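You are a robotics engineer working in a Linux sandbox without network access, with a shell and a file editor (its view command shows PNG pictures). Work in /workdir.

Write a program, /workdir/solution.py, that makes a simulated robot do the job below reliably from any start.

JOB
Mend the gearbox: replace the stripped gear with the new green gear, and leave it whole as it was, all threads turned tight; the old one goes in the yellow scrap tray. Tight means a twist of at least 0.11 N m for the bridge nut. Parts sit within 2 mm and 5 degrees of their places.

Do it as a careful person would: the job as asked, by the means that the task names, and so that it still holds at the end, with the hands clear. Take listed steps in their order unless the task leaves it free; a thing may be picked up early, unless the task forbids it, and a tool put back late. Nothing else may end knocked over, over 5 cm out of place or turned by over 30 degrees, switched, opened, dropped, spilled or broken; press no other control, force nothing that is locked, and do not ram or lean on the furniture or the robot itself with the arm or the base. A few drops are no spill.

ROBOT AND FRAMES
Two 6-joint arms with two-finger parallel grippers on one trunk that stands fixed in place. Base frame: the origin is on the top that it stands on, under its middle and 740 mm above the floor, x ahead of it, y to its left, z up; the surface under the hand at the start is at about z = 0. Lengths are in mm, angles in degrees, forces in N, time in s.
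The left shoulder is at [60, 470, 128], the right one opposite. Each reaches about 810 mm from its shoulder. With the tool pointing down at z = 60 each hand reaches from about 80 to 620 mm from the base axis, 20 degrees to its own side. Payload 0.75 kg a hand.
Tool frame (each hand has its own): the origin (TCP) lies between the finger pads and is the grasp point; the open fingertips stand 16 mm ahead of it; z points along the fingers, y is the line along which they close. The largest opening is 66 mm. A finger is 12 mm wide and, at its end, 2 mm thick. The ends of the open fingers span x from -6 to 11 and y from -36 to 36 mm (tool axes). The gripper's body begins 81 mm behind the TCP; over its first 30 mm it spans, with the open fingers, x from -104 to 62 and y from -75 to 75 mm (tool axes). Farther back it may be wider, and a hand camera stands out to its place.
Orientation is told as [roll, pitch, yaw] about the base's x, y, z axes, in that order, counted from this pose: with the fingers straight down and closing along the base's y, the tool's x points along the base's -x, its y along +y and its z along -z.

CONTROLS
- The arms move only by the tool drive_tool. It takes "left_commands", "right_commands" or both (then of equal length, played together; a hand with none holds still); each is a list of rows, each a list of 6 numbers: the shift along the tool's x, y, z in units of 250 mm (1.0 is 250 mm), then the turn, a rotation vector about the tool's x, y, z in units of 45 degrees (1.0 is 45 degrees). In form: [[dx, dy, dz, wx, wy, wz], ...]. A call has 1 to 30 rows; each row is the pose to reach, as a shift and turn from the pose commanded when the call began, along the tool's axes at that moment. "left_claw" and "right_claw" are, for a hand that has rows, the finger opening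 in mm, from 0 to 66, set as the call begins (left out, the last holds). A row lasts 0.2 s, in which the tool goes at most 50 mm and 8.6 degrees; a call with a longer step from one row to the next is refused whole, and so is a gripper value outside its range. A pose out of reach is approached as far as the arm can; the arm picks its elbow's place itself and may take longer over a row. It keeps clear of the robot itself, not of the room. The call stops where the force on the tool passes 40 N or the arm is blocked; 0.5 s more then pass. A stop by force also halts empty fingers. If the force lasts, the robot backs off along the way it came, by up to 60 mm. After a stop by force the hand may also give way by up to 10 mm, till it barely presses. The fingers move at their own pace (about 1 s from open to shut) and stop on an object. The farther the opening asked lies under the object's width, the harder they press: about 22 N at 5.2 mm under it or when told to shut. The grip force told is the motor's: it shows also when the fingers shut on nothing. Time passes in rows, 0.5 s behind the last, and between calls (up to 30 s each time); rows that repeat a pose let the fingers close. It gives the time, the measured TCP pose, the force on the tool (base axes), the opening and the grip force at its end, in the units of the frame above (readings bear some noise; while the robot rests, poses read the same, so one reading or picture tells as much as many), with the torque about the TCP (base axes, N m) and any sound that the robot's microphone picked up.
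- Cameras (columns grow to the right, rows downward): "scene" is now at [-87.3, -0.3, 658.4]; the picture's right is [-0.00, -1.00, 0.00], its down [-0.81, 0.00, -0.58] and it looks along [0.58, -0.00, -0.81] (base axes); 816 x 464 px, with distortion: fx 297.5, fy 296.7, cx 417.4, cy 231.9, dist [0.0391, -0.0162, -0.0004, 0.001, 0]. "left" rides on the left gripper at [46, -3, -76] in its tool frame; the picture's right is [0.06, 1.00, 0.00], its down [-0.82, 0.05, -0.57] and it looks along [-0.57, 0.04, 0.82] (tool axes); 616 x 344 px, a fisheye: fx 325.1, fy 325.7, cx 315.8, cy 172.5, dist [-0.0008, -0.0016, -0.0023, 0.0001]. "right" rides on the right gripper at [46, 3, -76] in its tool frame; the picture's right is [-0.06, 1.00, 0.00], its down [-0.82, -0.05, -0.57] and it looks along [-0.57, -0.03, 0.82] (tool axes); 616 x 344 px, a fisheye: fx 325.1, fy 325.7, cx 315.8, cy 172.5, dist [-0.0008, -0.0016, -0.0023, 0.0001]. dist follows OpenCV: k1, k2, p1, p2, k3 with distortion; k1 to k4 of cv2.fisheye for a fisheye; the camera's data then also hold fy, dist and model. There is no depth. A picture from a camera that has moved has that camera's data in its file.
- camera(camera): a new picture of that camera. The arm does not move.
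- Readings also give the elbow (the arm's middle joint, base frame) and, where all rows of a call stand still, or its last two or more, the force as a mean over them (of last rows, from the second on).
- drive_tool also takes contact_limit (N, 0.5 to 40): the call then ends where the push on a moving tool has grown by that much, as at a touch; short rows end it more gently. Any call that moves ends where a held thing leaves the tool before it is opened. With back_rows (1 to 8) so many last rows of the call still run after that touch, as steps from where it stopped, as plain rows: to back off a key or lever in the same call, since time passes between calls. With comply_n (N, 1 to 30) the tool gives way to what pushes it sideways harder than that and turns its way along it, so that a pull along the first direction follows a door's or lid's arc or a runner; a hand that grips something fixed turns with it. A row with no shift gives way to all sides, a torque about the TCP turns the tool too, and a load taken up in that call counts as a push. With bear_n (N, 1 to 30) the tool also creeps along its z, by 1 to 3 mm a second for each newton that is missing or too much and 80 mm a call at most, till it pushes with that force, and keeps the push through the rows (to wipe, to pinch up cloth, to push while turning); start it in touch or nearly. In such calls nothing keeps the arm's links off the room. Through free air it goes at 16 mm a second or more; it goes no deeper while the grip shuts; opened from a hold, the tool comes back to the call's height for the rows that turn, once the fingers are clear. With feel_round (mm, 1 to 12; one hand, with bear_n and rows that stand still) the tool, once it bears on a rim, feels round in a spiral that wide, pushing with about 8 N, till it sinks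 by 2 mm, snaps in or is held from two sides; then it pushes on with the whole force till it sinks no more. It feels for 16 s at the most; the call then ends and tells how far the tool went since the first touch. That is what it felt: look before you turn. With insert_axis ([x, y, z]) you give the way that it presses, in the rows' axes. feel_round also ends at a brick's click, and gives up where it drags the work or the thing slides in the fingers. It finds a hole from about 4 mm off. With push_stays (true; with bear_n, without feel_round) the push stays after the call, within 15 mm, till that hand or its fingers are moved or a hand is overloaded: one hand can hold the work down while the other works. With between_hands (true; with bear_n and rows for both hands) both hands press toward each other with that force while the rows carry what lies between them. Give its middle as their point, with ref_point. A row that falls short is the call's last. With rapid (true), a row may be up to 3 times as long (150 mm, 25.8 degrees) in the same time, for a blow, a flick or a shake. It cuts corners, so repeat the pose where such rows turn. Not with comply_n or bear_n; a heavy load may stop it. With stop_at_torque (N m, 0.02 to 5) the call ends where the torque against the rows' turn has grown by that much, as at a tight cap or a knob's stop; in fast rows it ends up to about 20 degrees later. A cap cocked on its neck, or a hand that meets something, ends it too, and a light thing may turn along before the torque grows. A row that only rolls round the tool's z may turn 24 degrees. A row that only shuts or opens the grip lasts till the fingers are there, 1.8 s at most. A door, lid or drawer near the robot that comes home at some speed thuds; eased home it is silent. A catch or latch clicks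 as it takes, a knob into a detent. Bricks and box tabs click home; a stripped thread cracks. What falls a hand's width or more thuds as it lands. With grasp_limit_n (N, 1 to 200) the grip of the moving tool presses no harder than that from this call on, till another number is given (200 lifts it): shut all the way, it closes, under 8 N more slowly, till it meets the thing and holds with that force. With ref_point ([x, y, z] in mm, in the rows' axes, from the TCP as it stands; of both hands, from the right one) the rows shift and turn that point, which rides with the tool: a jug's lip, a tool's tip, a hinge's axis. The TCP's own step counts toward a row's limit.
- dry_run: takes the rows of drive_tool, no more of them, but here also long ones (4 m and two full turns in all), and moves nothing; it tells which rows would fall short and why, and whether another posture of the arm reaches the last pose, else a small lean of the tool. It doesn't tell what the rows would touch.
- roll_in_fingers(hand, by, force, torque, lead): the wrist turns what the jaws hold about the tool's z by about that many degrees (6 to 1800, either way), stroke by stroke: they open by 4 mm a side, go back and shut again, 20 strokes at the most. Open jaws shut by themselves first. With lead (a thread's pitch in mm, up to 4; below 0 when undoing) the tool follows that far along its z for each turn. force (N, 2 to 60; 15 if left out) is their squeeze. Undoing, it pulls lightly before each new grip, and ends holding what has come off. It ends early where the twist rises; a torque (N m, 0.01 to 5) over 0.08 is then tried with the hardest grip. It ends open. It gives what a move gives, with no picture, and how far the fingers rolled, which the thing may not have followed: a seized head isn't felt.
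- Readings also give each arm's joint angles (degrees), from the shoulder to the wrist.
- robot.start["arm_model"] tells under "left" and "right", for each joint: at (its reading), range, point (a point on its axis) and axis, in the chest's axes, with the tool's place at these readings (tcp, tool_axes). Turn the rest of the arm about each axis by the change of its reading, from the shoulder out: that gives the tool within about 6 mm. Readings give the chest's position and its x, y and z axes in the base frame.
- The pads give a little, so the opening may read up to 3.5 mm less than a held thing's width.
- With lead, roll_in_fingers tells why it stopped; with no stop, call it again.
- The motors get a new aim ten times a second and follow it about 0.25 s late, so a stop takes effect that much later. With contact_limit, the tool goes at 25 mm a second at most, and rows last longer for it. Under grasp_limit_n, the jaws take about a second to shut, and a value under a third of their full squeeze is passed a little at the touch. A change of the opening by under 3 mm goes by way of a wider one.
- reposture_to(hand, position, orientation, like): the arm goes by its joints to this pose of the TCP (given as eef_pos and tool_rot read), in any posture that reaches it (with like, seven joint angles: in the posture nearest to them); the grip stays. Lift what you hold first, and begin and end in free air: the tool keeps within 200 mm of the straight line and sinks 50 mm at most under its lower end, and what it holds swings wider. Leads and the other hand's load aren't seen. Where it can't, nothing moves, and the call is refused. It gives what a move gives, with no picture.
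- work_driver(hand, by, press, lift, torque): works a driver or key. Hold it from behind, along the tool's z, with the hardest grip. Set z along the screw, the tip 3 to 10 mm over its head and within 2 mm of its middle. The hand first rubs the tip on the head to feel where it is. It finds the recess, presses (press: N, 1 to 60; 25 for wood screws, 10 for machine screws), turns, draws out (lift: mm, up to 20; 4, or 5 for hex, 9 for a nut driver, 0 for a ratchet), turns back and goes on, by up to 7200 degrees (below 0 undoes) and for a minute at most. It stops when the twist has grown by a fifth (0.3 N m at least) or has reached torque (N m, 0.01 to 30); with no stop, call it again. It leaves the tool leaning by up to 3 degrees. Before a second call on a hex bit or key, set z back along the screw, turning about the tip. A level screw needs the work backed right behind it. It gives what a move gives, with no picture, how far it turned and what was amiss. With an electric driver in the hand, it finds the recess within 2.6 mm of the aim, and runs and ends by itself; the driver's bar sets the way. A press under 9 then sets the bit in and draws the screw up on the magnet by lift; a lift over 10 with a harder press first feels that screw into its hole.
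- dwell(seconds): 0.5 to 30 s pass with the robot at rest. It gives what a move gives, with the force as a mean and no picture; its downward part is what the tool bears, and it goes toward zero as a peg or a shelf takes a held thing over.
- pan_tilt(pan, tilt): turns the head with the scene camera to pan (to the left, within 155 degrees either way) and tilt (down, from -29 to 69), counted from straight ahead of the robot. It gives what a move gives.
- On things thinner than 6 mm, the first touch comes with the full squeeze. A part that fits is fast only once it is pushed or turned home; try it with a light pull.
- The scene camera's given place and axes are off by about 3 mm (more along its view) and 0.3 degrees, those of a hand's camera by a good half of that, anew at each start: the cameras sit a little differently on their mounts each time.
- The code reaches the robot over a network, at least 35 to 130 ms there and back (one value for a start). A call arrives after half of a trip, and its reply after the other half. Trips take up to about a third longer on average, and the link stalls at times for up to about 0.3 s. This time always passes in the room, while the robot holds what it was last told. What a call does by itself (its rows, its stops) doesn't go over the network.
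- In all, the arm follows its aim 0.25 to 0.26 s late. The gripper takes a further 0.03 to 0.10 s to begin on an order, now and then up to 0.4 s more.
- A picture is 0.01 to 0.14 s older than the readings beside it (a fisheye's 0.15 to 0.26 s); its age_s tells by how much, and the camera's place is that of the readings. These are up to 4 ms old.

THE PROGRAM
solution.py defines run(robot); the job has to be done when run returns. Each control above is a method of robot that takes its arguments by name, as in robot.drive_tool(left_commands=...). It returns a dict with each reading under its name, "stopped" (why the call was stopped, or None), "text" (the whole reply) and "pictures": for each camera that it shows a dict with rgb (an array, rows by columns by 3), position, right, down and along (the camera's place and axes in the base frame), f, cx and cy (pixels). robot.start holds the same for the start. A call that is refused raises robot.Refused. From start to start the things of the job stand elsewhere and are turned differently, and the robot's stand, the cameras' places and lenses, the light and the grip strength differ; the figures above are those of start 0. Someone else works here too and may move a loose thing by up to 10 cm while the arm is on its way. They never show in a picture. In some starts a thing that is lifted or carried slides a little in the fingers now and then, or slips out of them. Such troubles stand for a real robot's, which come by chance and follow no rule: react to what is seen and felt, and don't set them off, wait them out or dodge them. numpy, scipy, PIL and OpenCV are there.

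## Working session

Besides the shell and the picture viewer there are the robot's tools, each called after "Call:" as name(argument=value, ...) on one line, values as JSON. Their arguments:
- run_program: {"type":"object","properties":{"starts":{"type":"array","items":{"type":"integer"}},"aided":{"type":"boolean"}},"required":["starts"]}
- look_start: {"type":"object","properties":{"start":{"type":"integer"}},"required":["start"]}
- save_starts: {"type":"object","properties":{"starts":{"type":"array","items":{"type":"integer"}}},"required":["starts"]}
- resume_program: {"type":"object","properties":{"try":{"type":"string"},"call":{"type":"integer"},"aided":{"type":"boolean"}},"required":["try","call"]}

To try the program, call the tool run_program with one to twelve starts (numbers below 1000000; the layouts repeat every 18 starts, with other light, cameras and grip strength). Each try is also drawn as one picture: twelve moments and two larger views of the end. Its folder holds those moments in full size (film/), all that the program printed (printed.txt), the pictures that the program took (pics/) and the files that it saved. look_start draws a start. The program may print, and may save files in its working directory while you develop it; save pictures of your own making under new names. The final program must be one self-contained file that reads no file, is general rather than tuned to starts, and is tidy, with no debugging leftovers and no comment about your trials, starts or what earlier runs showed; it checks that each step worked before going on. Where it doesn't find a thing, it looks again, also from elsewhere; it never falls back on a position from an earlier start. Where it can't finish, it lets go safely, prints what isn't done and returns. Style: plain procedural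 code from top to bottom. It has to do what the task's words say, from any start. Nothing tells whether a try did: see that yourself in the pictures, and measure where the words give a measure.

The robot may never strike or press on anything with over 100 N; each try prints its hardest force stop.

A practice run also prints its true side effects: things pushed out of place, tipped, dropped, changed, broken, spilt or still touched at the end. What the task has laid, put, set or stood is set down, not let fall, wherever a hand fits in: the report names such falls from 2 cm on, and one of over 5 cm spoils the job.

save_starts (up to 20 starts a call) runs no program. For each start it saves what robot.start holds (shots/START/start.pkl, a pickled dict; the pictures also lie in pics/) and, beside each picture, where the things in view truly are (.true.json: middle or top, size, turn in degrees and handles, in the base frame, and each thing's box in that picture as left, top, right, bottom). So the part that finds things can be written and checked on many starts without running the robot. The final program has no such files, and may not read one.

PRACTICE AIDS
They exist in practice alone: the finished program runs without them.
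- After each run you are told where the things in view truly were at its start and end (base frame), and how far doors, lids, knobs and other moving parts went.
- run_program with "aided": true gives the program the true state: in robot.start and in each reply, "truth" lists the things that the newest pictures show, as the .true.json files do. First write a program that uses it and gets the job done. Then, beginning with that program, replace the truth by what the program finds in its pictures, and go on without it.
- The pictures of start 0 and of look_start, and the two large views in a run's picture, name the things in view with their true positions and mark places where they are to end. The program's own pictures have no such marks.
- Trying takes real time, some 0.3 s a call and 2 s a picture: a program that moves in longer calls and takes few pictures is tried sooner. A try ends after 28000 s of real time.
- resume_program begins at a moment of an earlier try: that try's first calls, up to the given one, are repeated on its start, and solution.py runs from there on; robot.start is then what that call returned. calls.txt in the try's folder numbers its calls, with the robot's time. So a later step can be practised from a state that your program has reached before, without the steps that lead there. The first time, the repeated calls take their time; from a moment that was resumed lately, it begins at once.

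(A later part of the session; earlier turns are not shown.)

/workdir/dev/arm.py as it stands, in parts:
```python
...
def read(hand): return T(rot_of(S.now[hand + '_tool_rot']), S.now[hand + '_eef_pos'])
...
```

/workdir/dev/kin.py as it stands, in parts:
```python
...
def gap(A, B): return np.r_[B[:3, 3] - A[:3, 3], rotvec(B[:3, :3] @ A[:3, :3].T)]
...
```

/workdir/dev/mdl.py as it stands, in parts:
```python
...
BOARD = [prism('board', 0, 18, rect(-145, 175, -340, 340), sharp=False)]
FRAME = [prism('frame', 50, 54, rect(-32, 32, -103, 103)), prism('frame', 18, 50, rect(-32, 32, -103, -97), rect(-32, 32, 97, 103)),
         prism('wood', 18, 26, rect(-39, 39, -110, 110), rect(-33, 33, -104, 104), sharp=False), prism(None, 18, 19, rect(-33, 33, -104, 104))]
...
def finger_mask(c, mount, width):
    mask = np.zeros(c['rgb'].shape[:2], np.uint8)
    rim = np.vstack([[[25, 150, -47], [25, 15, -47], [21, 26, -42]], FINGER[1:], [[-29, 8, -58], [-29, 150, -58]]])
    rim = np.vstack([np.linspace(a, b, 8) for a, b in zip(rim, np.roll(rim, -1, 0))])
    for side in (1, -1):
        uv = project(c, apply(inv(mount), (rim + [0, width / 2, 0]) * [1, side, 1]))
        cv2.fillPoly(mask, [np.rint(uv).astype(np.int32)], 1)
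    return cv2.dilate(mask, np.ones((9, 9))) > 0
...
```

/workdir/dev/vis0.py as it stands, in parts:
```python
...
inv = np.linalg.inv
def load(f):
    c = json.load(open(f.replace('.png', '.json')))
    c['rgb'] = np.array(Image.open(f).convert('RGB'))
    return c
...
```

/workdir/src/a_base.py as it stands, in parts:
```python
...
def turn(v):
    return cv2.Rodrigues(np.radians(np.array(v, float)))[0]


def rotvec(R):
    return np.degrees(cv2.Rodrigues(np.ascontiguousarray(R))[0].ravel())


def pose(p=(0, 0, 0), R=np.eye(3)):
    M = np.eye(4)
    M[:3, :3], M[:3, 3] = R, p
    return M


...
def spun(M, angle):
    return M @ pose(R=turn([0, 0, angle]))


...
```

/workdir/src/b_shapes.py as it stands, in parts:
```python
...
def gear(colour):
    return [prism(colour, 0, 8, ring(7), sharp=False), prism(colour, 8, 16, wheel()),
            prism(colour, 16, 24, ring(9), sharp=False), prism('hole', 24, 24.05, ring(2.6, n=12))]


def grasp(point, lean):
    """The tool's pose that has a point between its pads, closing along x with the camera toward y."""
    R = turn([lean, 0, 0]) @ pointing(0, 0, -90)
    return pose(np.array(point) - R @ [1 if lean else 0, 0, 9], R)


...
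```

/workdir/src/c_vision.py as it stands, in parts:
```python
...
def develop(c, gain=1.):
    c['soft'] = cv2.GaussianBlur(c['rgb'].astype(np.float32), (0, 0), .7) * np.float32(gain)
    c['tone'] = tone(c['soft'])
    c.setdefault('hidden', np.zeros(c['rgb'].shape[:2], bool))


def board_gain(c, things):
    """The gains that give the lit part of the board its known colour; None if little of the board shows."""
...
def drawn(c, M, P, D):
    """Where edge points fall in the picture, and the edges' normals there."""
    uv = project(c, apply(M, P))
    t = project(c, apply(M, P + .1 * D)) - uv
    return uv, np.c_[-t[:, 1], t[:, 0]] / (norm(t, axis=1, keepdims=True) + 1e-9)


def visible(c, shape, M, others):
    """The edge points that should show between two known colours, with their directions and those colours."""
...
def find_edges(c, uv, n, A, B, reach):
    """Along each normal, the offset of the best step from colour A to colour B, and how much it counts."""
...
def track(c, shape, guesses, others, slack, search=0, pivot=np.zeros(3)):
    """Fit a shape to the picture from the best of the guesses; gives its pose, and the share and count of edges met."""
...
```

```bash
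cd /workdir && cat dev/e6.py dev/e7.py dev/dbg.py dev/mk.sh dev/mont.py dev/plt.py; ls runs; cat shots/0/pics/000_scene.true.json | head -c 3000; cat runs/021_start1/printed.txt | tail -40
```

```text
def upright(hand,p,N=np.zeros(3)):
    R=tool(hand)[:3,:3]; R=turn(np.degrees(np.cross(R[:,2],[0,0,-1])))@R
    return T(R,apply(S.box,p)-R@N)
def run(robot):
    robot=wrap(robot); restore(robot,'/workdir/runs/016_start1/mark_n.pkl',282); h='right'
    try:
        spin(h,150-angles(h)[5]*SG); print(angles(h)); N=np.array([2.1,0,20.])
        print(settle(h,upright(h,[0,-90,103],N)),settle(h,upright(h,[0,-90,98],N))); move(h,upright(h,[0,-90,87],N),pace=2,hold=2,touch=True); show(h,'down'); truth('scene','nut','frame')
        for k in range(11):
            q=angles(h)[5]
            r=spin(h,-300,-.67,pace=20,stop_at_torque=.15); show(h,'turned %.0f'%(angles(h)[5]-q)); truth('scene','nut','frame')
            if r['stopped']: print(extra(r)); break
            grip(h,28); spin(h,300,pace=23); show(h,'back'); settle(h,upright(h,[0,-90,109-k*.67]),near=.9); grip(h,0); show(h,'shut'); mark('k%d'%k)
        mark('t')
        for k in range(8):
            q=angles(h)[5]
            r=spin(h,-4,0,pace=2); show(h,'more %.1f'%(angles(h)[5]-q)); print(extra(r)); truth('scene','nut')
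    finally:
        pickle.dump(S.log,open('log.pkl','wb'))
SG=-1
def run(robot):
    global GAIN
    begin(robot); S.box=T(None,[300,-40,0]); rng=np.random.default_rng(0)
    for h,sg in (('right',-1),('left',1)):
      for GAIN in (.25,.6):
        p=np.array([0,sg*90,170.]); E=[]
        for i in range(8):
            d=rng.normal(size=3); d/=np.linalg.norm(d); d*=25
            G=at(*(p+d),-sg*90); e=[]
            for k in range(4): move(h,G); e.append(gap(G,tool(h)))
            G[2,3]-=7; move(h,G,pace=2); e.append(gap(G,tool(h)))
            M=tool(h); grip(h,30+i%2*20); e.append(gap(M,tool(h)))
            E.append(e)
        E=np.array(E); print(h,GAIN,'xy',np.sqrt((E[...,:2]**2).sum(-1).mean(0)),'z',np.sqrt((E[...,2]**2).mean(0)),'rot',np.sqrt((E[...,3:]**2).sum(-1).mean(0)))
      move(h,at(0,sg*250,230,0))
import time, os, glob
def wrap(robot):
    class W:
        Refused = robot.Refused; start = robot.start; calls = 0
        def __getattr__(self, n):
            def f(**k):
                self.calls += 1
                return getattr(robot, n)(**k)
            return f
    return W()
def mark(name):
    d = {k: v for k, v in vars(S).items() if k not in ('robot', 'log')}
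    d['now'] = {k: v for k, v in d['now'].items() if k != 'pictures'}
    pickle.dump((S.robot.calls, d), open('mark_%s.pkl' % name, 'wb')); print('MARK', name, 'call', S.robot.calls)
def restore(robot, path, call=None):
    n, d = pickle.load(open(path, 'rb')); vars(S).update(d); S.robot = robot; robot.calls = call or n; S.log = []; S.now.update(robot.start)
    for h, a in S.arm.items():
        vars(a).setdefault('sag', np.zeros(6)); vars(a).setdefault('aim', read(h))
def truth(cam, *names):
    t = S.robot.camera(camera=cam).get('truth', [])
    print('   TRUE', [(x['name'], (np.array(x['centre']) - S.box[:3, 3]).round(0).tolist(), x['yaw'], x['tilt']) for x in t if 'size' in x and 'centre' in x and any(n in x['name'] for n in names)])
#!/bin/bash
# concatenate modules into solution.py, dropping the local imports
cd /workdir/dev; cat "$@" | grep -vE '^from (vis0|kin|trk|mdl|arm) import' > ../solution.py
import sys
from PIL import Image, ImageDraw
def mont(files, out, cols=2, scale=1.0, rot=False, crop=None):
    ims=[]
    for f in files:
        m=Image.open(f).convert('RGB')
        if crop: m=m.crop(crop)
        if rot: m=m.rotate(180)
        m=m.resize((int(m.width*scale),int(m.height*scale)),Image.LANCZOS)
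        ImageDraw.Draw(m).text((3,3),f.split('/')[-1],fill=(0,255,255))
        ims.append(m)
    w=max(m.width for m in ims);h=max(m.height for m in ims)
    W=Image.new('RGB',(w*cols,h*((len(ims)+cols-1)//cols)))
    for i,m in enumerate(ims): W.paste(m,(w*(i%cols),h*(i//cols)))
    W.save(out)
if __name__=='__main__':
    import argparse
    a=argparse.ArgumentParser(); a.add_argument('f',nargs='+'); a.add_argument('-o',default='/workdir/pics/m.png'); a.add_argument('-c',type=int,default=2); a.add_argument('-s',type=float,default=1); a.add_argument('-r',action='store_true'); a.add_argument('--crop',type=int,nargs=4)
    a=a.parse_args(); mont(a.f,a.o,a.c,a.s,a.r,a.crop)
import numpy as np, cv2
from PIL import Image
def panel(series,title='',w=270,h=200,line=False):
    m=np.full((h,w,3),255,np.uint8); X=np.concatenate([s[0] for s in series]); Y=np.concatenate([s[1] for s in series])
    x0,x1,y0,y1=X.min(),X.max()+1e-9,Y.min(),Y.max()+1e-9
    f=lambda x,y:(int(8+(x-x0)/(x1-x0)*(w-16)),int(h-14-(y-y0)/(y1-y0)*(h-34)))
    cv2.line(m,f(x0,0),f(x1,0),(200,200,200)); cv2.line(m,f(0,y0),f(0,y1),(200,200,200))
    for (xs,ys),c in zip(series,[(220,0,0),(0,160,0),(0,0,220),(0,0,0),(200,120,0),(160,0,160)]*4):
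        P=[f(x,y) for x,y in zip(xs,ys)]
        for p in P: cv2.circle(m,p,1 if line else 2,c,-1)
        if line: cv2.polylines(m,[np.array(P)],False,c)
    cv2.putText(m,title,(2,11),0,.38,(0,0,0)); cv2.putText(m,'x %.2f..%.2f y %.2f..%.2f'%(x0,x1,y0,y1),(2,h-3),0,.35,(0,0,0)); m[-1]=m[:,-1]=0
    return m
def grid(ps,cols,out='/workdir/pics/m.png'):
    ps=list(ps)
    while len(ps)%cols: ps.append(0*ps[0])
    Image.fromarray(np.vstack([np.hstack(ps[i:i+cols]) for i in range(0,len(ps),cols)])).save(out)
002_start1
003_start1
004_start1
005_start1
005_start2
005_start23
006_start1
007_start1
008_start1
009_start1
010_start1
011_start1
012_start1
013_start1
014_start1
015_start1
016_start1
017_start1
018_start1
018_start2
019_start2
020_start1
020_start2
021_start1
{"time_s": 0.0, "things": [{"name": "blue gear", "centre": [250.0, -13.0, 62.0], "size": [51.0, 51.0, 16.0], "yaw": -90.0, "tilt": 0, "foot_top_z": [54.0, 70.0], "box": [409, 263, 429, 274]}, {"name": "green gear", "centre": [286.0, -258.0, 30.0], "size": [51.0, 51.0, 24.0], "yaw": 105.0, "tilt": 0, "foot_top_z": [18.0, 42.0], "box": [509, 246, 531, 266]}, {"name": "white gear", "centre": [250.0, -82.0, 77.0], "size": [51.0, 51.0, 46.0], "yaw": -90.0, "tilt": 0, "foot_top_z": [54.0, 100.0], "box": [441, 251, 462, 270]}, {"name": "bearing bridge", "centre": [250.0, -40.0, 88.0], "size": [204.0, 26.0, 14.0], "yaw": -90.0, "tilt": 0, "foot_top_z": [81.0, 95.0], "box": [387, 249, 479, 263]}, {"name": "bridge nut", "centre": [250.0, 50.0, 91.0], "size": [20.0, 20.0, 12.0], "yaw": -90.0, "tilt": 0, "foot_top_z": [85.0, 97.0], "box": [388, 250, 397, 260]}, {"name": "bridge nut", "centre": [250.0, -130.0, 91.0], "size": [20.0, 20.0, 12.0], "yaw": -90.0, "tilt": 0, "foot_top_z": [85.0, 97.0], "box": [469, 250, 478,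 260]}, {"name": "output pulley", "centre": [250.0, -82.0, 99.0], "size": [30.0, 30.0, 13.0], "yaw": -90.0, "tilt": 0, "foot_top_z": [92.0, 105.0], "box": [445, 246, 459, 261]}, {"name": "stripped gear", "centre": [250.0, -47.0, 66.0], "size": [51.0, 51.0, 24.0], "yaw": -90.0, "tilt": 0, "foot_top_z": [54.0, 78.0], "box": [425, 263, 444, 271]}, {"name": "yellow scrap tray", "top": [335.0, 175.0, 22.0], "size": [102.0, 102.0], "yaw": -90.0}, {"name": "motor pinion", "centre": [250.0, 22.0, 59.0], "moves": "turns", "axis": [0.0, 0.0, 1.0], "pivot": [250.0, 22.0, 59.0], "now": 0.0, "shut_open": [0.0, 360.0], "box": [401, 263, 410, 268]}, {"name": "yellow scrap tray", "centre": [335.0, 175.0, 29.0], "size": [110.0, 110.0, 22.0], "yaw": -90.0, "tilt": 0, "foot_top_z": [18.0, 40.0], "box": [321, 220, 370, 260]}, {"name": "gearbox frame", "centre": [250.0, -40.0, 56.0], "size": [206.0, 64.0, 76.0], "yaw": -90.0, "tilt": 0, "foot_top_z": [18.0, 95.0], "box": [387, 254, 478, 282]}, {"name": "cream project board", "centre": [265.0, -40.0, 16.0], "size": [680.0, 320.0, 32.0], "yaw": -90.0, "tilt": 0, "foot_top_z": [0.0, 32.0], "box": [273, 215, 594, 335]}, {"name": "gearbox leaflet", "centre": [542.0, -32.0, 133.0], "size": [420.0, 193.0, 265.0], "yaw": -89.0, "tilt": 0, "foot_top_z": [0.0, 265.0], "box": [346, 95, 509, 213]}]}shut           t=437 [ -0.1 -90.  107.2] [  -0.1    0.1 -158.1] F [0.6, 1.2, -0.1] Mz 0.08 w 18.2 32.7 
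MARK k4 call 324
turned 300     t=441 [  0.2 -89.6 107.1] [  0.2   0.3 -98. ] F [1.8, 2.0, 0.4] Mz 0.03 w 17.5 32.9 
   TRUE [('bridge nut', [-84.0, 107.0, 24.0], -129.0, 0), ('bridge nut', [0.0, -90.0, 92.0], -77.0, 0), ('gearbox frame', [0.0, 0.0, 56.0], -90.0, 0)]
back           t=445 [  0.4 -89.5 107.4] [  -0.1    0.4 -158.8] F [1.7, 1.7, -0.3] Mz -0.03 w 27.5 0.1 
shut           t=447 [  0.3 -89.8 106.6] [  -0.1    0.2 -158.9] F [2.5, 1.8, 0.0] Mz 0.03 w 18.6 33.2 
MARK k5 call 330
turned 299     t=451 [  0.3 -89.7 106.4] [  0.2   0.2 -98. ] F [0.4, 0.1, 0.3] Mz 0.08 w 18.5 33.5 
   TRUE [('bridge nut', [-84.0, 107.0, 24.0], -129.0, 0), ('bridge nut', [0.0, -90.0, 91.0], -19.0, 0), ('gearbox frame', [0.0, 0.0, 56.0], -90.0, 0)]
back           t=456 [  0.3 -89.9 106.5] [  -0.1    0.3 -159.3] F [0.7, 0.2, 0.0] Mz -0.05 w 27.5 0.0 
shut           t=457 [  0.2 -90.1 106.6] [   0.     0.2 -159.3] F [-0.2, 1.0, 0.2] Mz 0.08 w 18.7 32.9 
MARK k6 call 335
turned 115     t=459 [  0.2 -89.5 106.5] [-0.3 -0.1 85.4] F [0.9, 2.2, -0.1] Mz -0.31 w 17.5 33.2 stopped in row 7 (right hand): the torque grew by the amount asked; the commanded pose is now the measured one
   TRUE [('bridge nut', [-84.0, 107.0, 24.0], -129.0, 0), ('bridge nut', [0.0, -90.0, 91.0], -118.0, 0), ('gearbox frame', [0.0, 0.0, 56.0], -90.0, 0)]
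['stopped in row 7 (right hand): the torque grew by the amount asked; the commanded pose is now the measured one']
MARK t call 337
more 2.6       t=460 [ -0.2 -89.7 106.5] [-0.3 -0.  82.8] F [-0.9, -2.5, 0.0] Mz 0.28 w 17.5 33.0 
[]
   TRUE [('bridge nut', [-84.0, 107.0, 24.0], -129.0, 0), ('bridge nut', [0.0, -90.0, 91.0], -119.0, 0)]
more 3.5       t=461 [ -0.1 -89.5 106.5] [-0.4 -0.1 79.3] F [2.2, 1.3, 3.5] Mz 0.42 w 17.8 32.9 
[]
   TRUE [('bridge nut', [-84.0, 107.0, 24.0], -129.0, 0), ('bridge nut', [0.0, -90.0, 91.0], -120.0, 0)]
more 4.2       t=463 [ -0.1 -89.6 106.5] [-0.4 -0.2 75.1] F [1.2, 1.0, 1.9] Mz 0.48 w 17.8 33.4 
[]
   TRUE [('bridge nut', [-84.0, 107.0, 24.0], -129.0, 0), ('bridge nut', [0.0, -90.0, 91.0], -123.0, 0)]
more 3.7       t=464 [ -0.2 -89.9 106.5] [-0.4 -0.1 71.3] F [-0.4, -1.4, 3.8] Mz 0.44 w 17.9 33.0 
[]
   TRUE [('bridge nut', [-84.0, 108.0, 24.0], -129.0, 0), ('bridge nut', [0.0, -90.0, 91.0], -125.0, 0)]
more 4.2       t=465 [ -0.4 -90.2 106.2] [-0.4 -0.  67.2] F [-0.3, -0.8, 2.6] Mz 0.44 w 18.2 32.7 
[]
   TRUE [('bridge nut', [-84.0, 108.0, 24.0], -129.0, 0), ('bridge nut', [0.0, -90.0, 91.0], -125.0, 0)]
more 4.1       t=467 [ -0.7 -90.7 106.2] [-0.4  0.1 63.1] F [-1.5, -2.7, 2.2] Mz 0.4 w 18.4 32.8 
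[]
   TRUE [('bridge nut', [-84.0, 108.0, 24.0], -129.0, 0), ('bridge nut', [0.0, -90.0, 91.0], -126.0, 0)]
more 4.2       t=468 [ -0.9 -91.4 106.5] [-0.4  0.3 58.9] F [-1.6, -3.1, 2.4] Mz 0.34 w 18.6 33.1 
[]
   TRUE [('bridge nut', [-84.0, 108.0, 24.0], -129.0, 0), ('bridge nut', [0.0, -90.0, 91.0], -126.0, 0)]
more 4.0       t=469 [ -0.5 -91.7 106.5] [-0.3  0.2 54.7] F [-2.5, -3.7, 0.6] Mz 0.15 w 18.5 32.8 
[]
   TRUE [('bridge nut', [-84.0, 108.0, 24.0], -129.0, 0), ('bridge nut', [1.0, -89.0, 91.0], -127.0, 0)]
```

View /workdir/start0/pics/000_scene.png

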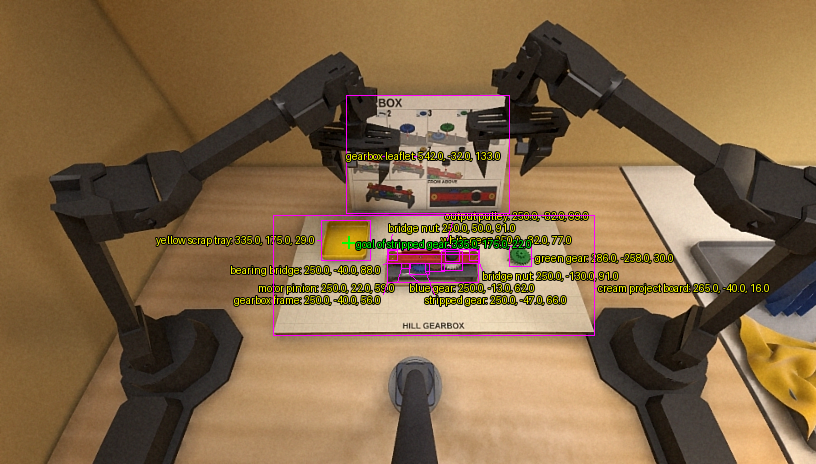

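```bash
cd /workdir && python3 - <<'E'
import json,numpy as np,pickle
for i in range(18):
    t=json.load(open('shots/%d/pics/000_scene.true.json'%i))['things']; g={x['name']:x for x in t if 'centre' in x}
    b=np.array(g['gearbox frame']['centre']); s=pickle.load(open('shots/%d/start.pkl'%i,'rb'))
    f=lambda n:(np.array(g[n]['centre'])-b)[:2]
    gg=np.array(g['green gear']['centre'])[:2]; tr=np.array(g['yellow scrap tray']['centre'])[:2]
    print(i,b[:2],'gear',f('green gear'),'rR %.0f rL %.0f'%(np.linalg.norm(gg-[60,-470]),np.linalg.norm(gg-[60,470])),'tray',f('yellow scrap tray'),g['yellow scrap tray']['yaw'],'rL %.0f'%np.linalg.norm(tr-[60,470]),'leaf',f('gearbox leaflet'),'board',f('cream project board'),s['left_eef_pos'],s['right_eef_pos'], [n for n in g if n not in ('blue gear','green gear','white gear','bearing bridge','bridge nut','output pulley','stripped gear','motor pinion','yellow scrap tray','gearbox frame','cream project board','gearbox leaflet')])
E
ls runs/016_start1 runs/016_start1/pics runs/014_start1/pics runs/011_start1/pics runs/012_start1/pics | head -120
```

```text
0 [250. -40.] gear [  36. -218.] rR 310 rL 762 tray [ 85. 215.] -90.0 rL 403 leaf [292.   8.] board [15.  0.] [336.8, 107.2, 247.8] [314.5, -162.0, 291.9] []
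1 [350. -40.] gear [ -14. -212.] rR 352 rL 773 tray [ 85. 215.] -90.0 rL 477 leaf [285.   0.] board [15.  0.] [335.7, 109.3, 248.5] [322.1, -142.9, 248.3] []
2 [350. -40.] gear [  24. -156.] rR 417 rL 736 tray [ 85. 215.] -90.0 rL 477 leaf [291. -12.] board [15.  0.] [322.4, 146.2, 282.0] [327.3, -131.6, 279.4] []
3 [300. -90.] gear [ -70. -248.] rR 215 rL 826 tray [ 85. 215.] -90.0 rL 474 leaf [285.   0.] board [15.  0.] [346.1, 70.0, 247.0] [336.7, -248.4, 250.2] []
4 [350. -40.] gear [ -51. -284.] rR 280 rL 829 tray [ 85. 215.] -90.0 rL 477 leaf [285.   0.] board [15.  0.] [336.9, 106.2, 248.1] [307.9, -172.9, 249.1] []
5 [250. -40.] gear [  54. -221.] rR 321 rL 771 tray [ 85. 215.] -90.0 rL 403 leaf [292. -17.] board [15.  0.] [325.8, 136.5, 248.8] [326.2, -134.7, 248.8] []
6 [350. -40.] gear [-101.   25.] rR 493 rL 521 tray [ 85. 215.] -90.0 rL 477 leaf [290. -10.] board [15.  0.] [316.8, 155.3, 249.1] [329.6, -123.7, 247.9] []
7 [350.  10.] gear [  36. -241.] rR 404 rL 773 tray [ 85. 215.] -90.0 rL 448 leaf [285.   0.] board [15.  0.] [310.2, 170.4, 249.5] [332.6, -116.7, 247.9] []
8 [300.  10.] gear [-138. -195.] rR 303 rL 663 tray [ -3. 181.] 78.0 rL 366 leaf [285.   0.] board [15.  0.] [337.4, 247.1, 249.6] [331.0, -120.0, 248.2] []
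9 [350. -40.] gear [  42. -159.] rR 429 rL 747 tray [ 85. 215.] -90.0 rL 477 leaf [294.  19.] board [15.  0.] [275.7, 86.4, 294.7] [323.7, -138.1, 249.0] []
10 [350. -40.] gear [ -17. -281.] rR 311 rL 837 tray [ 85. 215.] -90.0 rL 477 leaf [285.   0.] board [15.  0.] [316.7, 156.2, 248.8] [333.5, -113.9, 247.9] []
11 [300. -90.] gear [  59. -205.] rR 346 rL 821 tray [ 85. 215.] -90.0 rL 474 leaf [285.   0.] board [15.  0.] [285.8, 40.4, 247.4] [298.1, -191.3, 288.5] []
12 [350.  10.] gear [-100.   98.] rR 608 rL 409 tray [ 85. 215.] -90.0 rL 448 leaf [285.   0.] board [15.  0.] [304.2, 181.6, 249.6] [339.5, -93.6, 248.2] []
13 [250.  10.] gear [ -88. -173.] rR 324 rL 641 tray [ -6. 188.] -158.0 rL 328 leaf [287.  16.] board [15.  0.] [399.1, 314.8, 249.4] [345.9, -62.0, 247.6] []
14 [300. -90.] gear [  90. -102.] rR 431 rL 740 tray [ 85. 215.] -90.0 rL 474 leaf [288. -17.] board [15.  0.] [346.8, 62.3, 247.4] [351.3, -226.4, 249.5] []
15 [350. -40.] gear [86. 74.] rR 629 rL 576 tray [ 43. 177.] -86.0 rL 471 leaf [290. -13.] board [15.  0.] [271.5, 100.6, 280.3] [318.1, -151.9, 249.0] []
16 [350. -90.] gear [ -82. -194.] rR 279 rL 782 tray [ 20. 184.] -77.0 rL 487 leaf [290.  17.] board [15.  0.] [336.9, 107.0, 248.0] [297.6, -190.8, 286.0] []
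17 [350. -90.] gear [ -17. -237.] rR 308 rL 842 tray [ 85. 215.] -90.0 rL 510 leaf [285.   0.] board [15.  0.] [341.6, 88.3, 247.9] [310.5, -167.8, 249.0] []
runs/011_start1/pics:
256_left.json
256_left.png
257_left.json
257_left.png
264_left.json
264_left.png
267_left.json
267_left.png
270_right.json
270_right.png
278_right.json
278_right.png
284_right.json
284_right.png
292_scene.json
292_scene.png
294_scene.json
294_scene.png
296_scene.json
296_scene.png
298_scene.json
298_scene.png
300_scene.json
300_scene.png
302_scene.json
302_scene.png
304_scene.json
304_scene.png

runs/012_start1/pics:
270_scene.json
270_scene.png
272_left.json
272_left.png
273_left.json
273_left.png
279_left.json
279_left.png
282_left.json
282_left.png
286_right.json
286_right.png
293_right.json
293_right.png
299_right.json
299_right.png
304_scene.json
304_scene.png
306_scene.json
306_scene.png
308_scene.json
308_scene.png
310_scene.json
310_scene.png
312_scene.json
312_scene.png

runs/014_start1/pics:
350_right.json
350_right.png
356_right.json
356_right.png
360_right.json
360_right.png
362_right.json
362_right.png
364_right.json
364_right.png
365_scene.json
365_scene.png
367_right.json
367_right.png
368_scene.json
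368_scene.png
372_right.json
372_right.png
373_scene.json
373_scene.png
381_right.json
381_right.png
382_scene.json
382_scene.png
390_right.json
390_right.png
391_scene.json
391_scene.png
399_right.json
399_right.png
400_scene.json
400_scene.png
408_right.json
408_right.png
409_scene.json
409_scene.png
417_right.json
417_right.png
418_scene.json
418_scene.png

runs/016_start1:
calls.txt
film
film.png
log.pkl
mark_n.pkl
mark_on.pkl
pics
printed.txt
solution.py

runs/016_start1/pics:
306_right.json
306_right.png
307_right.json
307_right.png
310_right.json
310_right.png
317_right.json
317_right.png
```

```bash
cd /workdir && for r in runs/*; do echo $r $(ls $r/pics 2>/dev/null | grep -c png) $(ls $r/*.pkl 2>/dev/null | xargs -n1 basename 2>/dev/null | tr '\n' ' '); done; python3 - <<'E'
import pickle,glob
for f in sorted(glob.glob('runs/*/log.pkl')):
    L=pickle.load(open(f,'rb'))
    try: print(f,[(l['hand'][0],l['tag']) for l in L])
    except Exception as e: print(f,e)
E
```

```text
runs/002_start1 4
runs/003_start1 21
runs/004_start1 17
runs/005_start1 3 log.pkl
runs/005_start2 3 log.pkl
runs/005_start23 3 log.pkl
runs/006_start1 15 log.pkl
runs/007_start1 7 log.pkl mark_nut.pkl mark_rolled.pkl
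runs/008_start1 3 log.pkl mark_a.pkl
runs/009_start1 12 log.pkl mark_s0.pkl mark_s1.pkl mark_s10.pkl mark_s11.pkl mark_s2.pkl mark_s3.pkl mark_s4.pkl mark_s5.pkl mark_s6.pkl mark_s7.pkl mark_s8.pkl mark_s9.pkl
runs/010_start1 11 log.pkl mark_b.pkl mark_c.pkl
runs/011_start1 14 log.pkl mark_bridge.pkl mark_c.pkl
runs/012_start1 13 log.pkl mark_bridge.pkl mark_c.pkl
runs/013_start1 18 log.pkl mark_c.pkl
runs/014_start1 20 log.pkl mark_g.pkl
runs/015_start1 23 log.pkl mark_h.pkl
runs/016_start1 21 log.pkl mark_n.pkl mark_on.pkl
runs/017_start1 11 log.pkl mark_t.pkl
runs/018_start1 3 D.pkl
runs/018_start2 3 D.pkl
runs/019_start2 3 D.pkl
runs/020_start1 3
runs/020_start2 3
runs/021_start1 17 log.pkl mark_k0.pkl mark_k1.pkl mark_k2.pkl mark_k3.pkl mark_k4.pkl mark_k5.pkl mark_k6.pkl mark_t.pkl
runs/005_start1/log.pkl list indices must be integers or slices, not str
runs/005_start2/log.pkl list indices must be integers or slices, not str
runs/005_start23/log.pkl list indices must be integers or slices, not str
runs/006_start1/log.pkl [('r', ''), ('r', ''), ('r', ''), ('r', ''), ('r', 'pulley held'), ('r', 'hub'), ('r', ''), ('r', '')]
runs/007_start1/log.pkl [('r', ''), ('r', ''), ('r', '')]
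runs/008_start1/log.pkl [('r', ''), ('r', '')]
runs/009_start1/log.pkl []
runs/010_start1/log.pkl [('r', 'nut held'), ('l', ''), ('l', ''), ('l', ''), ('l', 'nut held')]
runs/011_start1/log.pkl [('l', 'nut held'), ('l', 'studs'), ('r', 'studs'), ('r', ''), ('r', '')]
runs/012_start1/log.pkl [('l', 'nut held'), ('l', 'studs'), ('r', 'studs'), ('r', ''), ('r', '')]
runs/013_start1/log.pkl [('r', 'bridge held'), ('r', 'bridge held'), ('r', 'open'), ('r', 'open'), ('r', 'open'), ('r', 'open'), ('r', 'open'), ('r', 'open'), ('r', 'open')]
runs/014_start1/log.pkl [('r', 'over'), ('r', 'over'), ('r', 'at'), ('r', 'held'), ('r', 'held'), ('r', 'held'), ('r', 'down'), ('r', 'down'), ('r', 'down'), ('r', 'down'), ('r', 'down'), ('r', 'down')]
runs/015_start1/log.pkl [('r', 'turned'), ('l', 'lean'), ('l', 'lean'), ('l', 'pressing'), ('r', 'over'), ('r', 'down'), ('r', 'over'), ('r', 'down'), ('r', 'over'), ('r', 'down'), ('r', 'over'), ('r', 'down'), ('r', 'over'), ('r', 'down'), ('r', 'over'), ('r', 'down')]
runs/016_start1/log.pkl [('r', ''), ('r', 'nut'), ('r', 'nut'), ('r', 'nut'), ('r', 'nut held'), ('r', 'nut held'), ('r', 'nut held'), ('r', 'nut held'), ('r', 'nut held'), ('r', 'down'), ('r', 'down'), ('r', 'down'), ('r', 'down'), ('r', 'down'), ('r', 'down')]
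runs/017_start1/log.pkl []
runs/021_start1/log.pkl []
```

```bash
cd /workdir && python3 - <<'E'
import pickle,glob,numpy as np
from PIL import Image,ImageDraw
sel=[('013',0),('013',2),('013',5),('014',0),('014',2),('014',4),('015',1),('015',3),('016',0),('016',2),('016',6),('016',9)]
ims=[]
for r,i in sel:
    l=pickle.load(open('runs/%s_start1/log.pkl'%r,'rb'))[i]
    m=Image.fromarray(l['c']['rgb']).rotate(180); ImageDraw.Draw(m).text((3,3),'%s %d %s %s'%(r,i,l['hand'],l['tag']),fill=(0,255,255)); ims.append(m)
W=Image.new('RGB',(616*3,344*4))
for i,m in enumerate(ims): W.paste(m,(616*(i%3),344*(i//3)))
W.save('pics/m.png')
E
```

```text
(no output)
```

View /workdir/pics/m.png

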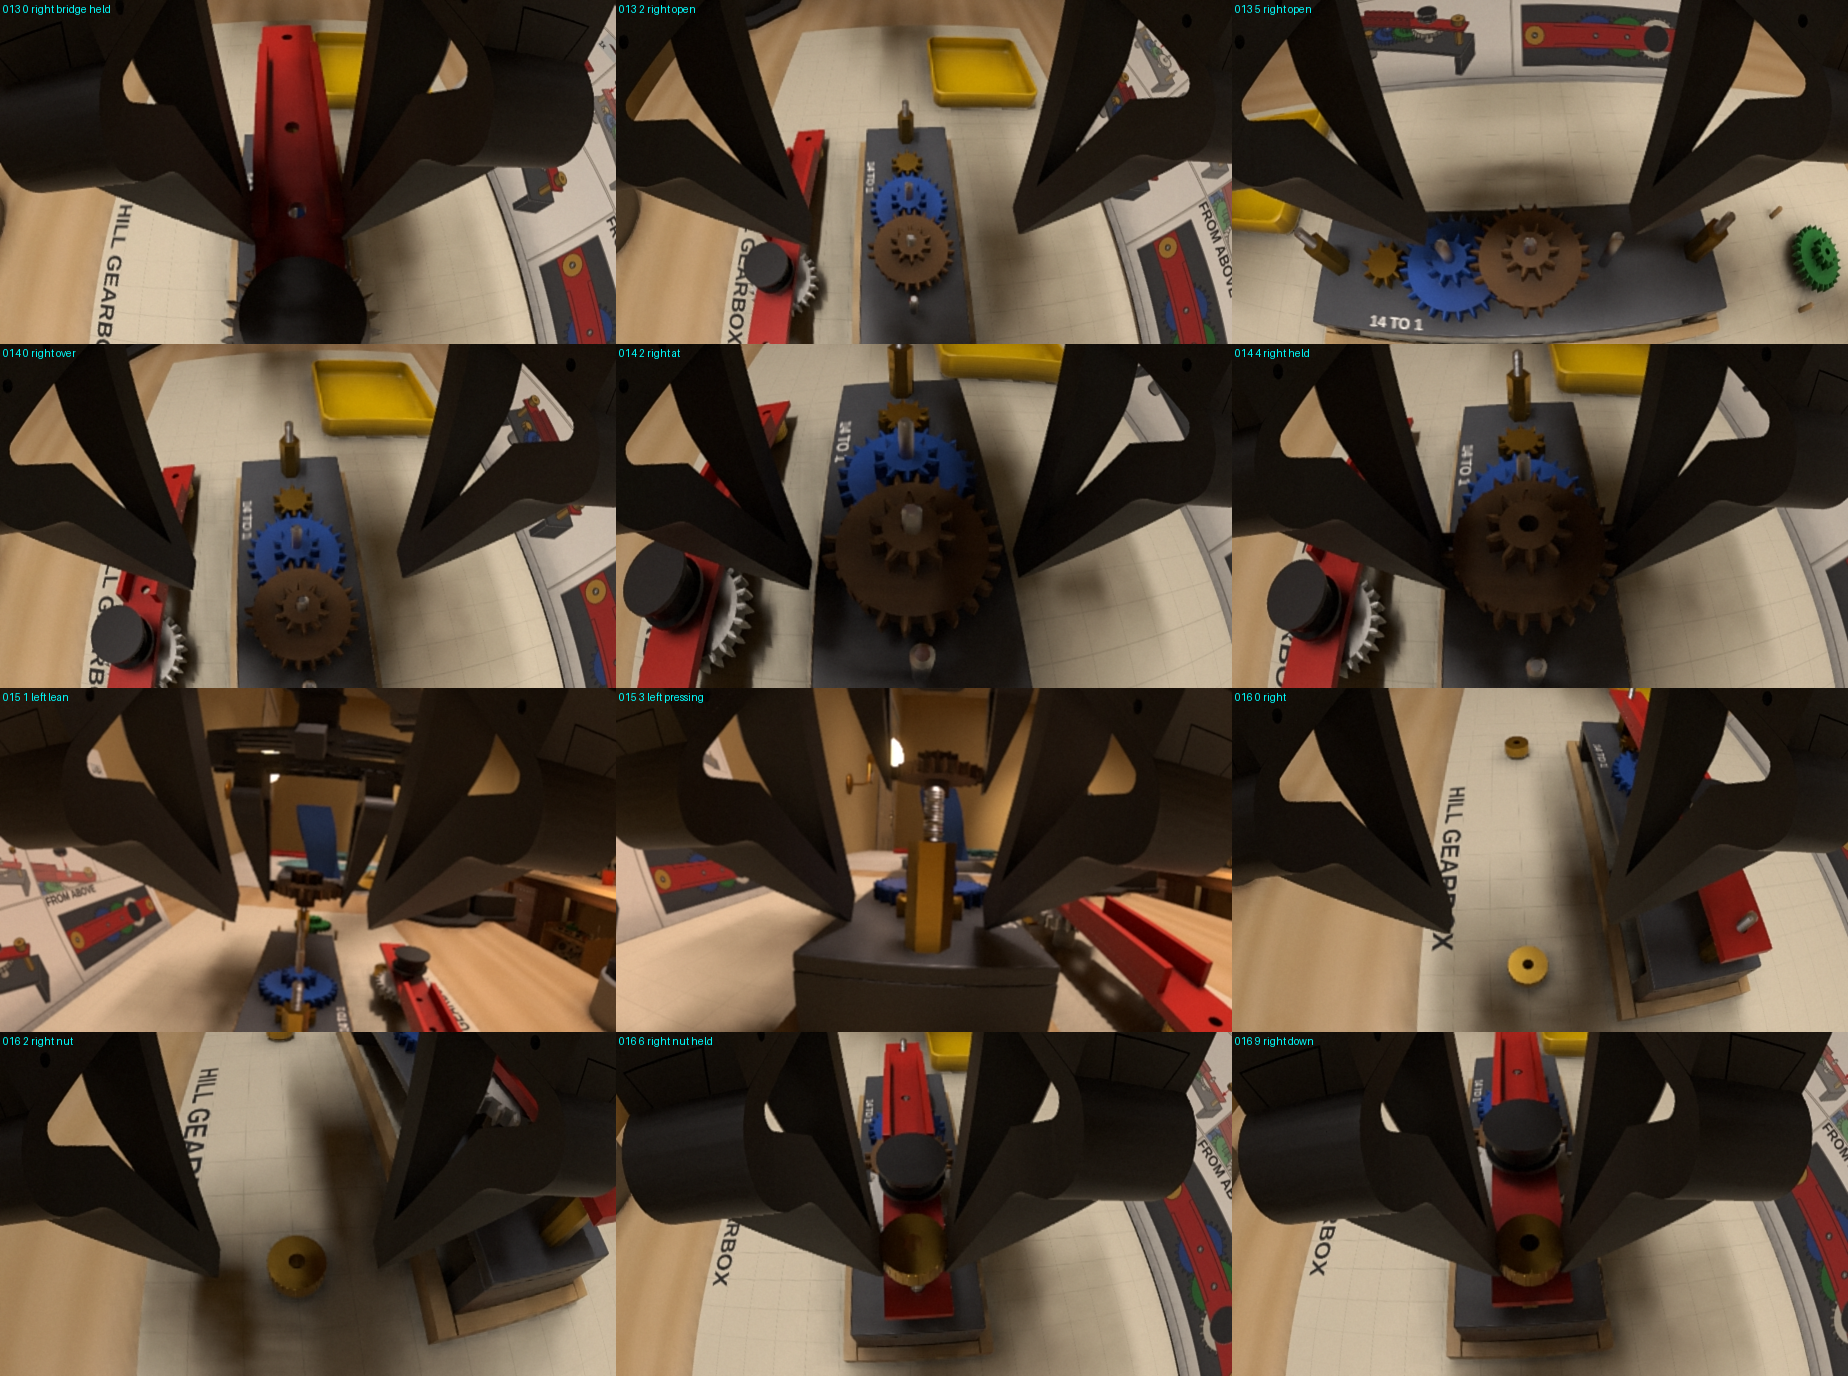

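```bash
cd /workdir && cat dev/mdl.py | sed -n 1,200p | grep -n "def gearbox" -A14; cat > dev/t9.py <<'E'
import json,pickle,time,sys
for f in ('a_base','b_shapes','c_vision'): exec(open('/workdir/src/%s.py'%f).read())
np.set_printoptions(precision=1,suppress=True,linewidth=200)
s=pickle.load(open('/workdir/shots/1/start.pkl','rb')); print(s['arm_model']['right'])
def moved(shape,seat): return [SimpleNamespace(**{**vars(p),'z':p.z+seat[2],'corner':p.corner+seat[:2],'lo':p.lo+seat[:2],'hi':p.hi+seat[:2]}) for p in shape]
for r in ('013','014','015','016'):
  for i,l in enumerate(pickle.load(open('/workdir/runs/%s_start1/log.pkl'%r,'rb'))):
    if i%2: continue
    c=dict(l['c']); c['hidden']=finger_mask(c,l['mount'],l['width']); t0=time.time()
    fit=[{'old':'old gear','gear':'old gear','stripped':'old gear','green':'new gear'}.get(n,n) for n in l['fitted']]
    sh=FRAME+FIXTURES+BOARD+[p for n in fit if n in PARTS for p in moved(PARTS[n].shape,np.array(PARTS[n].seat))]
    g=board_gain(c,[(sh,l['M'])]); develop(c,1 if g is None else g)
    M,share,n=track(c,sh,[l['M']@pose((2,-2,1),turn([.5,.5,-.5]))],[],(3,3,3,1,1,1),0,np.array([0,0,70.]))
    A,B=inv(l['M'])@inv(l['mount']),inv(M)@inv(l['mount'])
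    print(r,i,l['tag'],l['fitted'],None if g is None else g.round(2).tolist(),'%.2f %d'%(share,n),A[:3,3],gap(A,B),'%.2f'%(time.time()-t0))
E
python3 dev/t9.py
```

```text
21:def gearbox(fitted):
22-    return FRAME + [p for n in fitted for p in put(SEATS[n][0], 0, *SEATS[n][1:])]
23-FINGER = np.array([[15.6, 18.65, -20], [8.73, .26, 17], [-1.02, -.13, 16], [-21.93, 5.76, -40]])
24-def finger_mask(c, mount, width):
25-    mask = np.zeros(c['rgb'].shape[:2], np.uint8)
26-    rim = np.vstack([[[25, 150, -47], [25, 15, -47], [21, 26, -42]], FINGER[1:], [[-29, 8, -58], [-29, 150, -58]]])
27-    rim = np.vstack([np.linspace(a, b, 8) for a, b in zip(rim, np.roll(rim, -1, 0))])
28-    for side in (1, -1):
29-        uv = project(c, apply(inv(mount), (rim + [0, width / 2, 0]) * [1, side, 1]))
30-        cv2.fillPoly(mask, [np.rint(uv).astype(np.int32)], 1)
31-    return cv2.dilate(mask, np.ones((9, 9))) > 0
32-def fit_mount(c, mount, width):
33-    prep(c); P, D = [], []
34-    for side in (1, -1):
35-        U = (FINGER + [0, width / 2, 0]) * [1, side, 1]
{'at': [51.26, 13.18, 0.0, 68.87, 0.07, 99.27, 50.86], 'range': [[-175.0, 175.0], [-104.0, 70.0], [0.0, 0.0], [2.0, 178.0], [-175.0, 175.0], [-105.0, 126.0], [-175.0, 175.0]], 'point': [[60.0, -470.0, -48.0], [60.0, -470.0, 0.0], [60.0, -470.0, 0.0], [139.1, -371.4, 278.6], [263.0, -216.9, 306.3], [325.0, -139.7, 320.1], [323.4, -141.5, 215.4]], 'axis': [[0.0, 0.0, 1.0], [-0.78, 0.6257, 0.0], [0.0, 0.0, 0.0], [-0.78, 0.6257, 0.0], [0.6197, 0.7725, 0.1384], [-0.7801, 0.6256, 0.0012], [-0.0152, -0.0171, -0.9997]], 'slides': [False, False, False, False, False, False, False], 'tcp': [322.0, -143.1, 120.4], 'tool_axes': [[-0.9999, -0.0063, 0.0145], [-0.0066, 0.9998, -0.017], [-0.0144, -0.0171, -0.9997]]}
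013 0 bridge held ['blue', 'old'] [0.9, 0.89, 0.85] 0.15 46 [  1.   -7.8 152.6] [-1.   1.4 -1.2 -0.3 -0.5  0.3] 0.11
013 2 open ['blue', 'old'] [1.07, 1.08, 1.04] 0.81 304 [  0.9 -31.9 172.6] [-1.  -0.5  0.2  0.  -0.5  0.1] 0.09
013 4 open ['blue', 'old'] [1.02, 1.01, 0.96] 0.78 266 [  2.7 -87.  116.1] [-0.7 -0.3 -0.8  0.3 -0.5 -0.1] 0.12
013 6 open ['blue', 'old'] [1.08, 1.08, 1.04] 0.72 224 [  0.2 -60.  115.9] [-1.2 -0.4 -0.2  0.1 -0.9 -0. ] 0.10
013 8 open ['blue', 'old'] [1.08, 1.07, 1.03] 0.71 192 [  1.8  58.8 113.1] [-0.8 -0.   0.1  0.  -0.5  0.2] 0.09
014 0 over ['blue', 'old'] [1.07, 1.06, 1.01] 0.77 260 [ -1.7  -5.3 133. ] [-0.2  0.   0.3 -0.1 -0.2  0. ] 0.09
014 2 at ['blue', 'old'] [1.09, 1.08, 1.04] 0.72 250 [ 0.1 -7.5 73.7] [-0.2  0.7 -0.  -0.1 -0.3 -0. ] 0.10
014 4 held ['blue', 'old'] [1.09, 1.08, 1.04] 0.45 148 [ 0.1 -7.8 90.6] [-0.4  0.5 -0.1 -0.1 -0.4  0. ] 0.10
014 6 down ['blue', 'old'] [1.02, 1.01, 0.97] 0.72 197 [-0.3 -8.4 73.7] [-0.2  0.8  0.  -0.2 -0.4 -0. ] 0.09
014 8 down ['blue', 'old'] [1.0, 1.0, 0.95] 0.24 76 [  0.4  -8.6 106.3] [-0.8  0.8  0.2 -0.2 -0.7 -0. ] 0.10
014 10 down ['blue', 'old'] [1.11, 1.1, 1.05] 0.23 74 [ -0.3  -4.9 106.7] [-0.9  0.4  0.3 -0.3 -0.8 -0. ] 0.09
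015 0 turned ['blue'] [1.08, 1.07, 1.02] 0.67 60 [ -0.1  -6.5 126.5] [-2.1  1.7 -0.4 -0.7 -0.7  0.7] 0.04
015 2 lean ['blue'] [0.93, 1.01, 1.03] 0.80 136 [-0.8 91.9 84.1] [-0.6  2.6 -0.1  0.  -0.7 -0. ] 0.06
015 4 over ['blue'] [1.07, 1.06, 1.01] 0.66 99 [  0.6  -6.3 112. ] [-0.8  1.6 -0.9 -0.9 -0.5  0.2] 0.04
015 6 over ['blue'] [1.08, 1.07, 1.01] 0.66 135 [ -1.3  -6.4 113.7] [-0.6  1.2 -0.4 -0.5 -0.5  0.1] 0.05
015 8 over ['blue'] [1.06, 1.05, 0.99] 0.68 81 [  1.   -7.1 114. ] [-1.6  1.1 -0.9 -0.7 -0.7  0.5] 0.04
015 10 over ['blue'] [1.02, 1.0, 0.96] 0.65 96 [  1.2  -7.8 112.3] [-0.8  1.3 -1.  -0.8 -0.4  0.2] 0.04
015 12 over ['blue'] [1.01, 1.01, 0.96] 0.66 99 [  0.6  -4.9 113.7] [-0.8  1.3 -1.  -0.8 -0.4  0.2] 0.04
015 14 over ['blue'] [1.14, 1.13, 1.09] 0.76 103 [ -2.7  -7.3 113. ] [-0.6  1.3 -0.1 -0.5 -0.5  0.1] 0.04
016 0  ['blue', 'old', 'white', 'bridge', 'pulley'] [0.96, 0.95, 0.9] 0.77 148 [-84.3 -80.4 113.9] [-0.4 -0.1 -0.5  0.  -0.5  0. ] 0.08Traceback (most recent call last):
  File "/workdir/dev/t9.py", line 10, in <module>
    fit=[{'old':'old gear','gear':'old gear','stripped':'old gear','green':'new gear'}.get(n,n) for n in l['fitted']]
                                                                                                         ~^^^^^^^^^^
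KeyError: 'fitted'
```

```bash
cd /workdir && cat > dev/ov.py <<'E'
def overlay(c,items,scale=2,title=''):
    im=cv2.resize(np.clip(c['soft'],0,255).astype(np.uint8) if 0 else (255*(c['rgb']/255.)**.7).astype(np.uint8),None,fx=scale,fy=scale,interpolation=cv2.INTER_CUBIC)
    for shape,M,others in items:
        P,D,A,B=visible(c,shape,M,others)
        if len(P)<1: continue
        uv,n=drawn(c,M,P,D); off,w=find_edges(c,uv,n,A,B,2)
        for p,o,k in zip(uv,off,w):
            cv2.circle(im,tuple(np.rint((p+.5)*scale-.5).astype(int).tolist()),1,(0,255,0) if k>0 and abs(o)<1 else (255,0,255),-1)
    if c['model']=='fisheye': im=np.ascontiguousarray(im[::-1,::-1])
    cv2.putText(im,title,(4,14),0,.5,(0,255,255))
    return im
def sheet(ims,cols,out='/workdir/pics/m.png'):
    from PIL import Image
    ims=list(ims); h=max(m.shape[0] for m in ims); w=max(m.shape[1] for m in ims)
    ims=[np.pad(m,((0,h-m.shape[0]),(0,w-m.shape[1]),(0,0))) for m in ims]
    while len(ims)%cols: ims.append(0*ims[0])
    Image.fromarray(np.vstack([np.hstack(ims[i:i+cols]) for i in range(0,len(ims),cols)])).save(out)
E
cat > dev/t9.py <<'E'
import json,pickle,time,sys
for f in ('src/a_base','src/b_shapes','src/c_vision','dev/ov'): exec(open('/workdir/%s.py'%f).read())
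np.set_printoptions(precision=1,suppress=True,linewidth=200)
ims=[]
for r,i,held in (('013',2,0),('015',0,1),('015',4,1),('014',4,1)):
    l=pickle.load(open('/workdir/runs/%s_start1/log.pkl'%r,'rb'))[i]
    c=dict(l['c']); c['hidden']=finger_mask(c,l['mount'],l['width']); t0=time.time()
    sh=FRAME+FIXTURES+BOARD
    g=board_gain(c,[(sh,l['M'])]); develop(c,1 if g is None else g)
    G=inv(l['mount'])@inv(grasp((0,0,12),0)) if held else l['M']@pose((0,GEAR_Y,54))
    G,share,n=track(c,gear('brown'),[spun(G,a) for a in (0,5,10)],[(sh,l['M'])],(3,3,3,2,2,10),15)
    print(share,n,(inv(l['M'])@G)[:3,3],rotvec((inv(l['M'])@G)[:3,:3]))
    M,share,n=track(c,sh,[l['M']],[(gear('brown'),G)],(3,3,3,1,1,1),0,np.array([0,0,70.]))
    ims.append(overlay(c,[(sh,M,[(gear('brown'),G)]),(gear('brown'),G,[(sh,M)])])[:,300:930])
sheet(ims,2)
E
python3 dev/t9.py
```

```text
0.6518987341772152 103 [ 0.1 -6.5 53.7] [0.2 0.1 0.2]
0.5987261146496815 94 [ -0.1  -6.9 107.2] [ 0.3 -0.1 -0.1]
0.6438356164383562 94 [ 0.6 -6.7 92.6] [-0.1 -0.2 -0.4]
0.5702479338842975 69 [ 0.1 -7.8 71.7] [  0.1   0.7 179.8]
```

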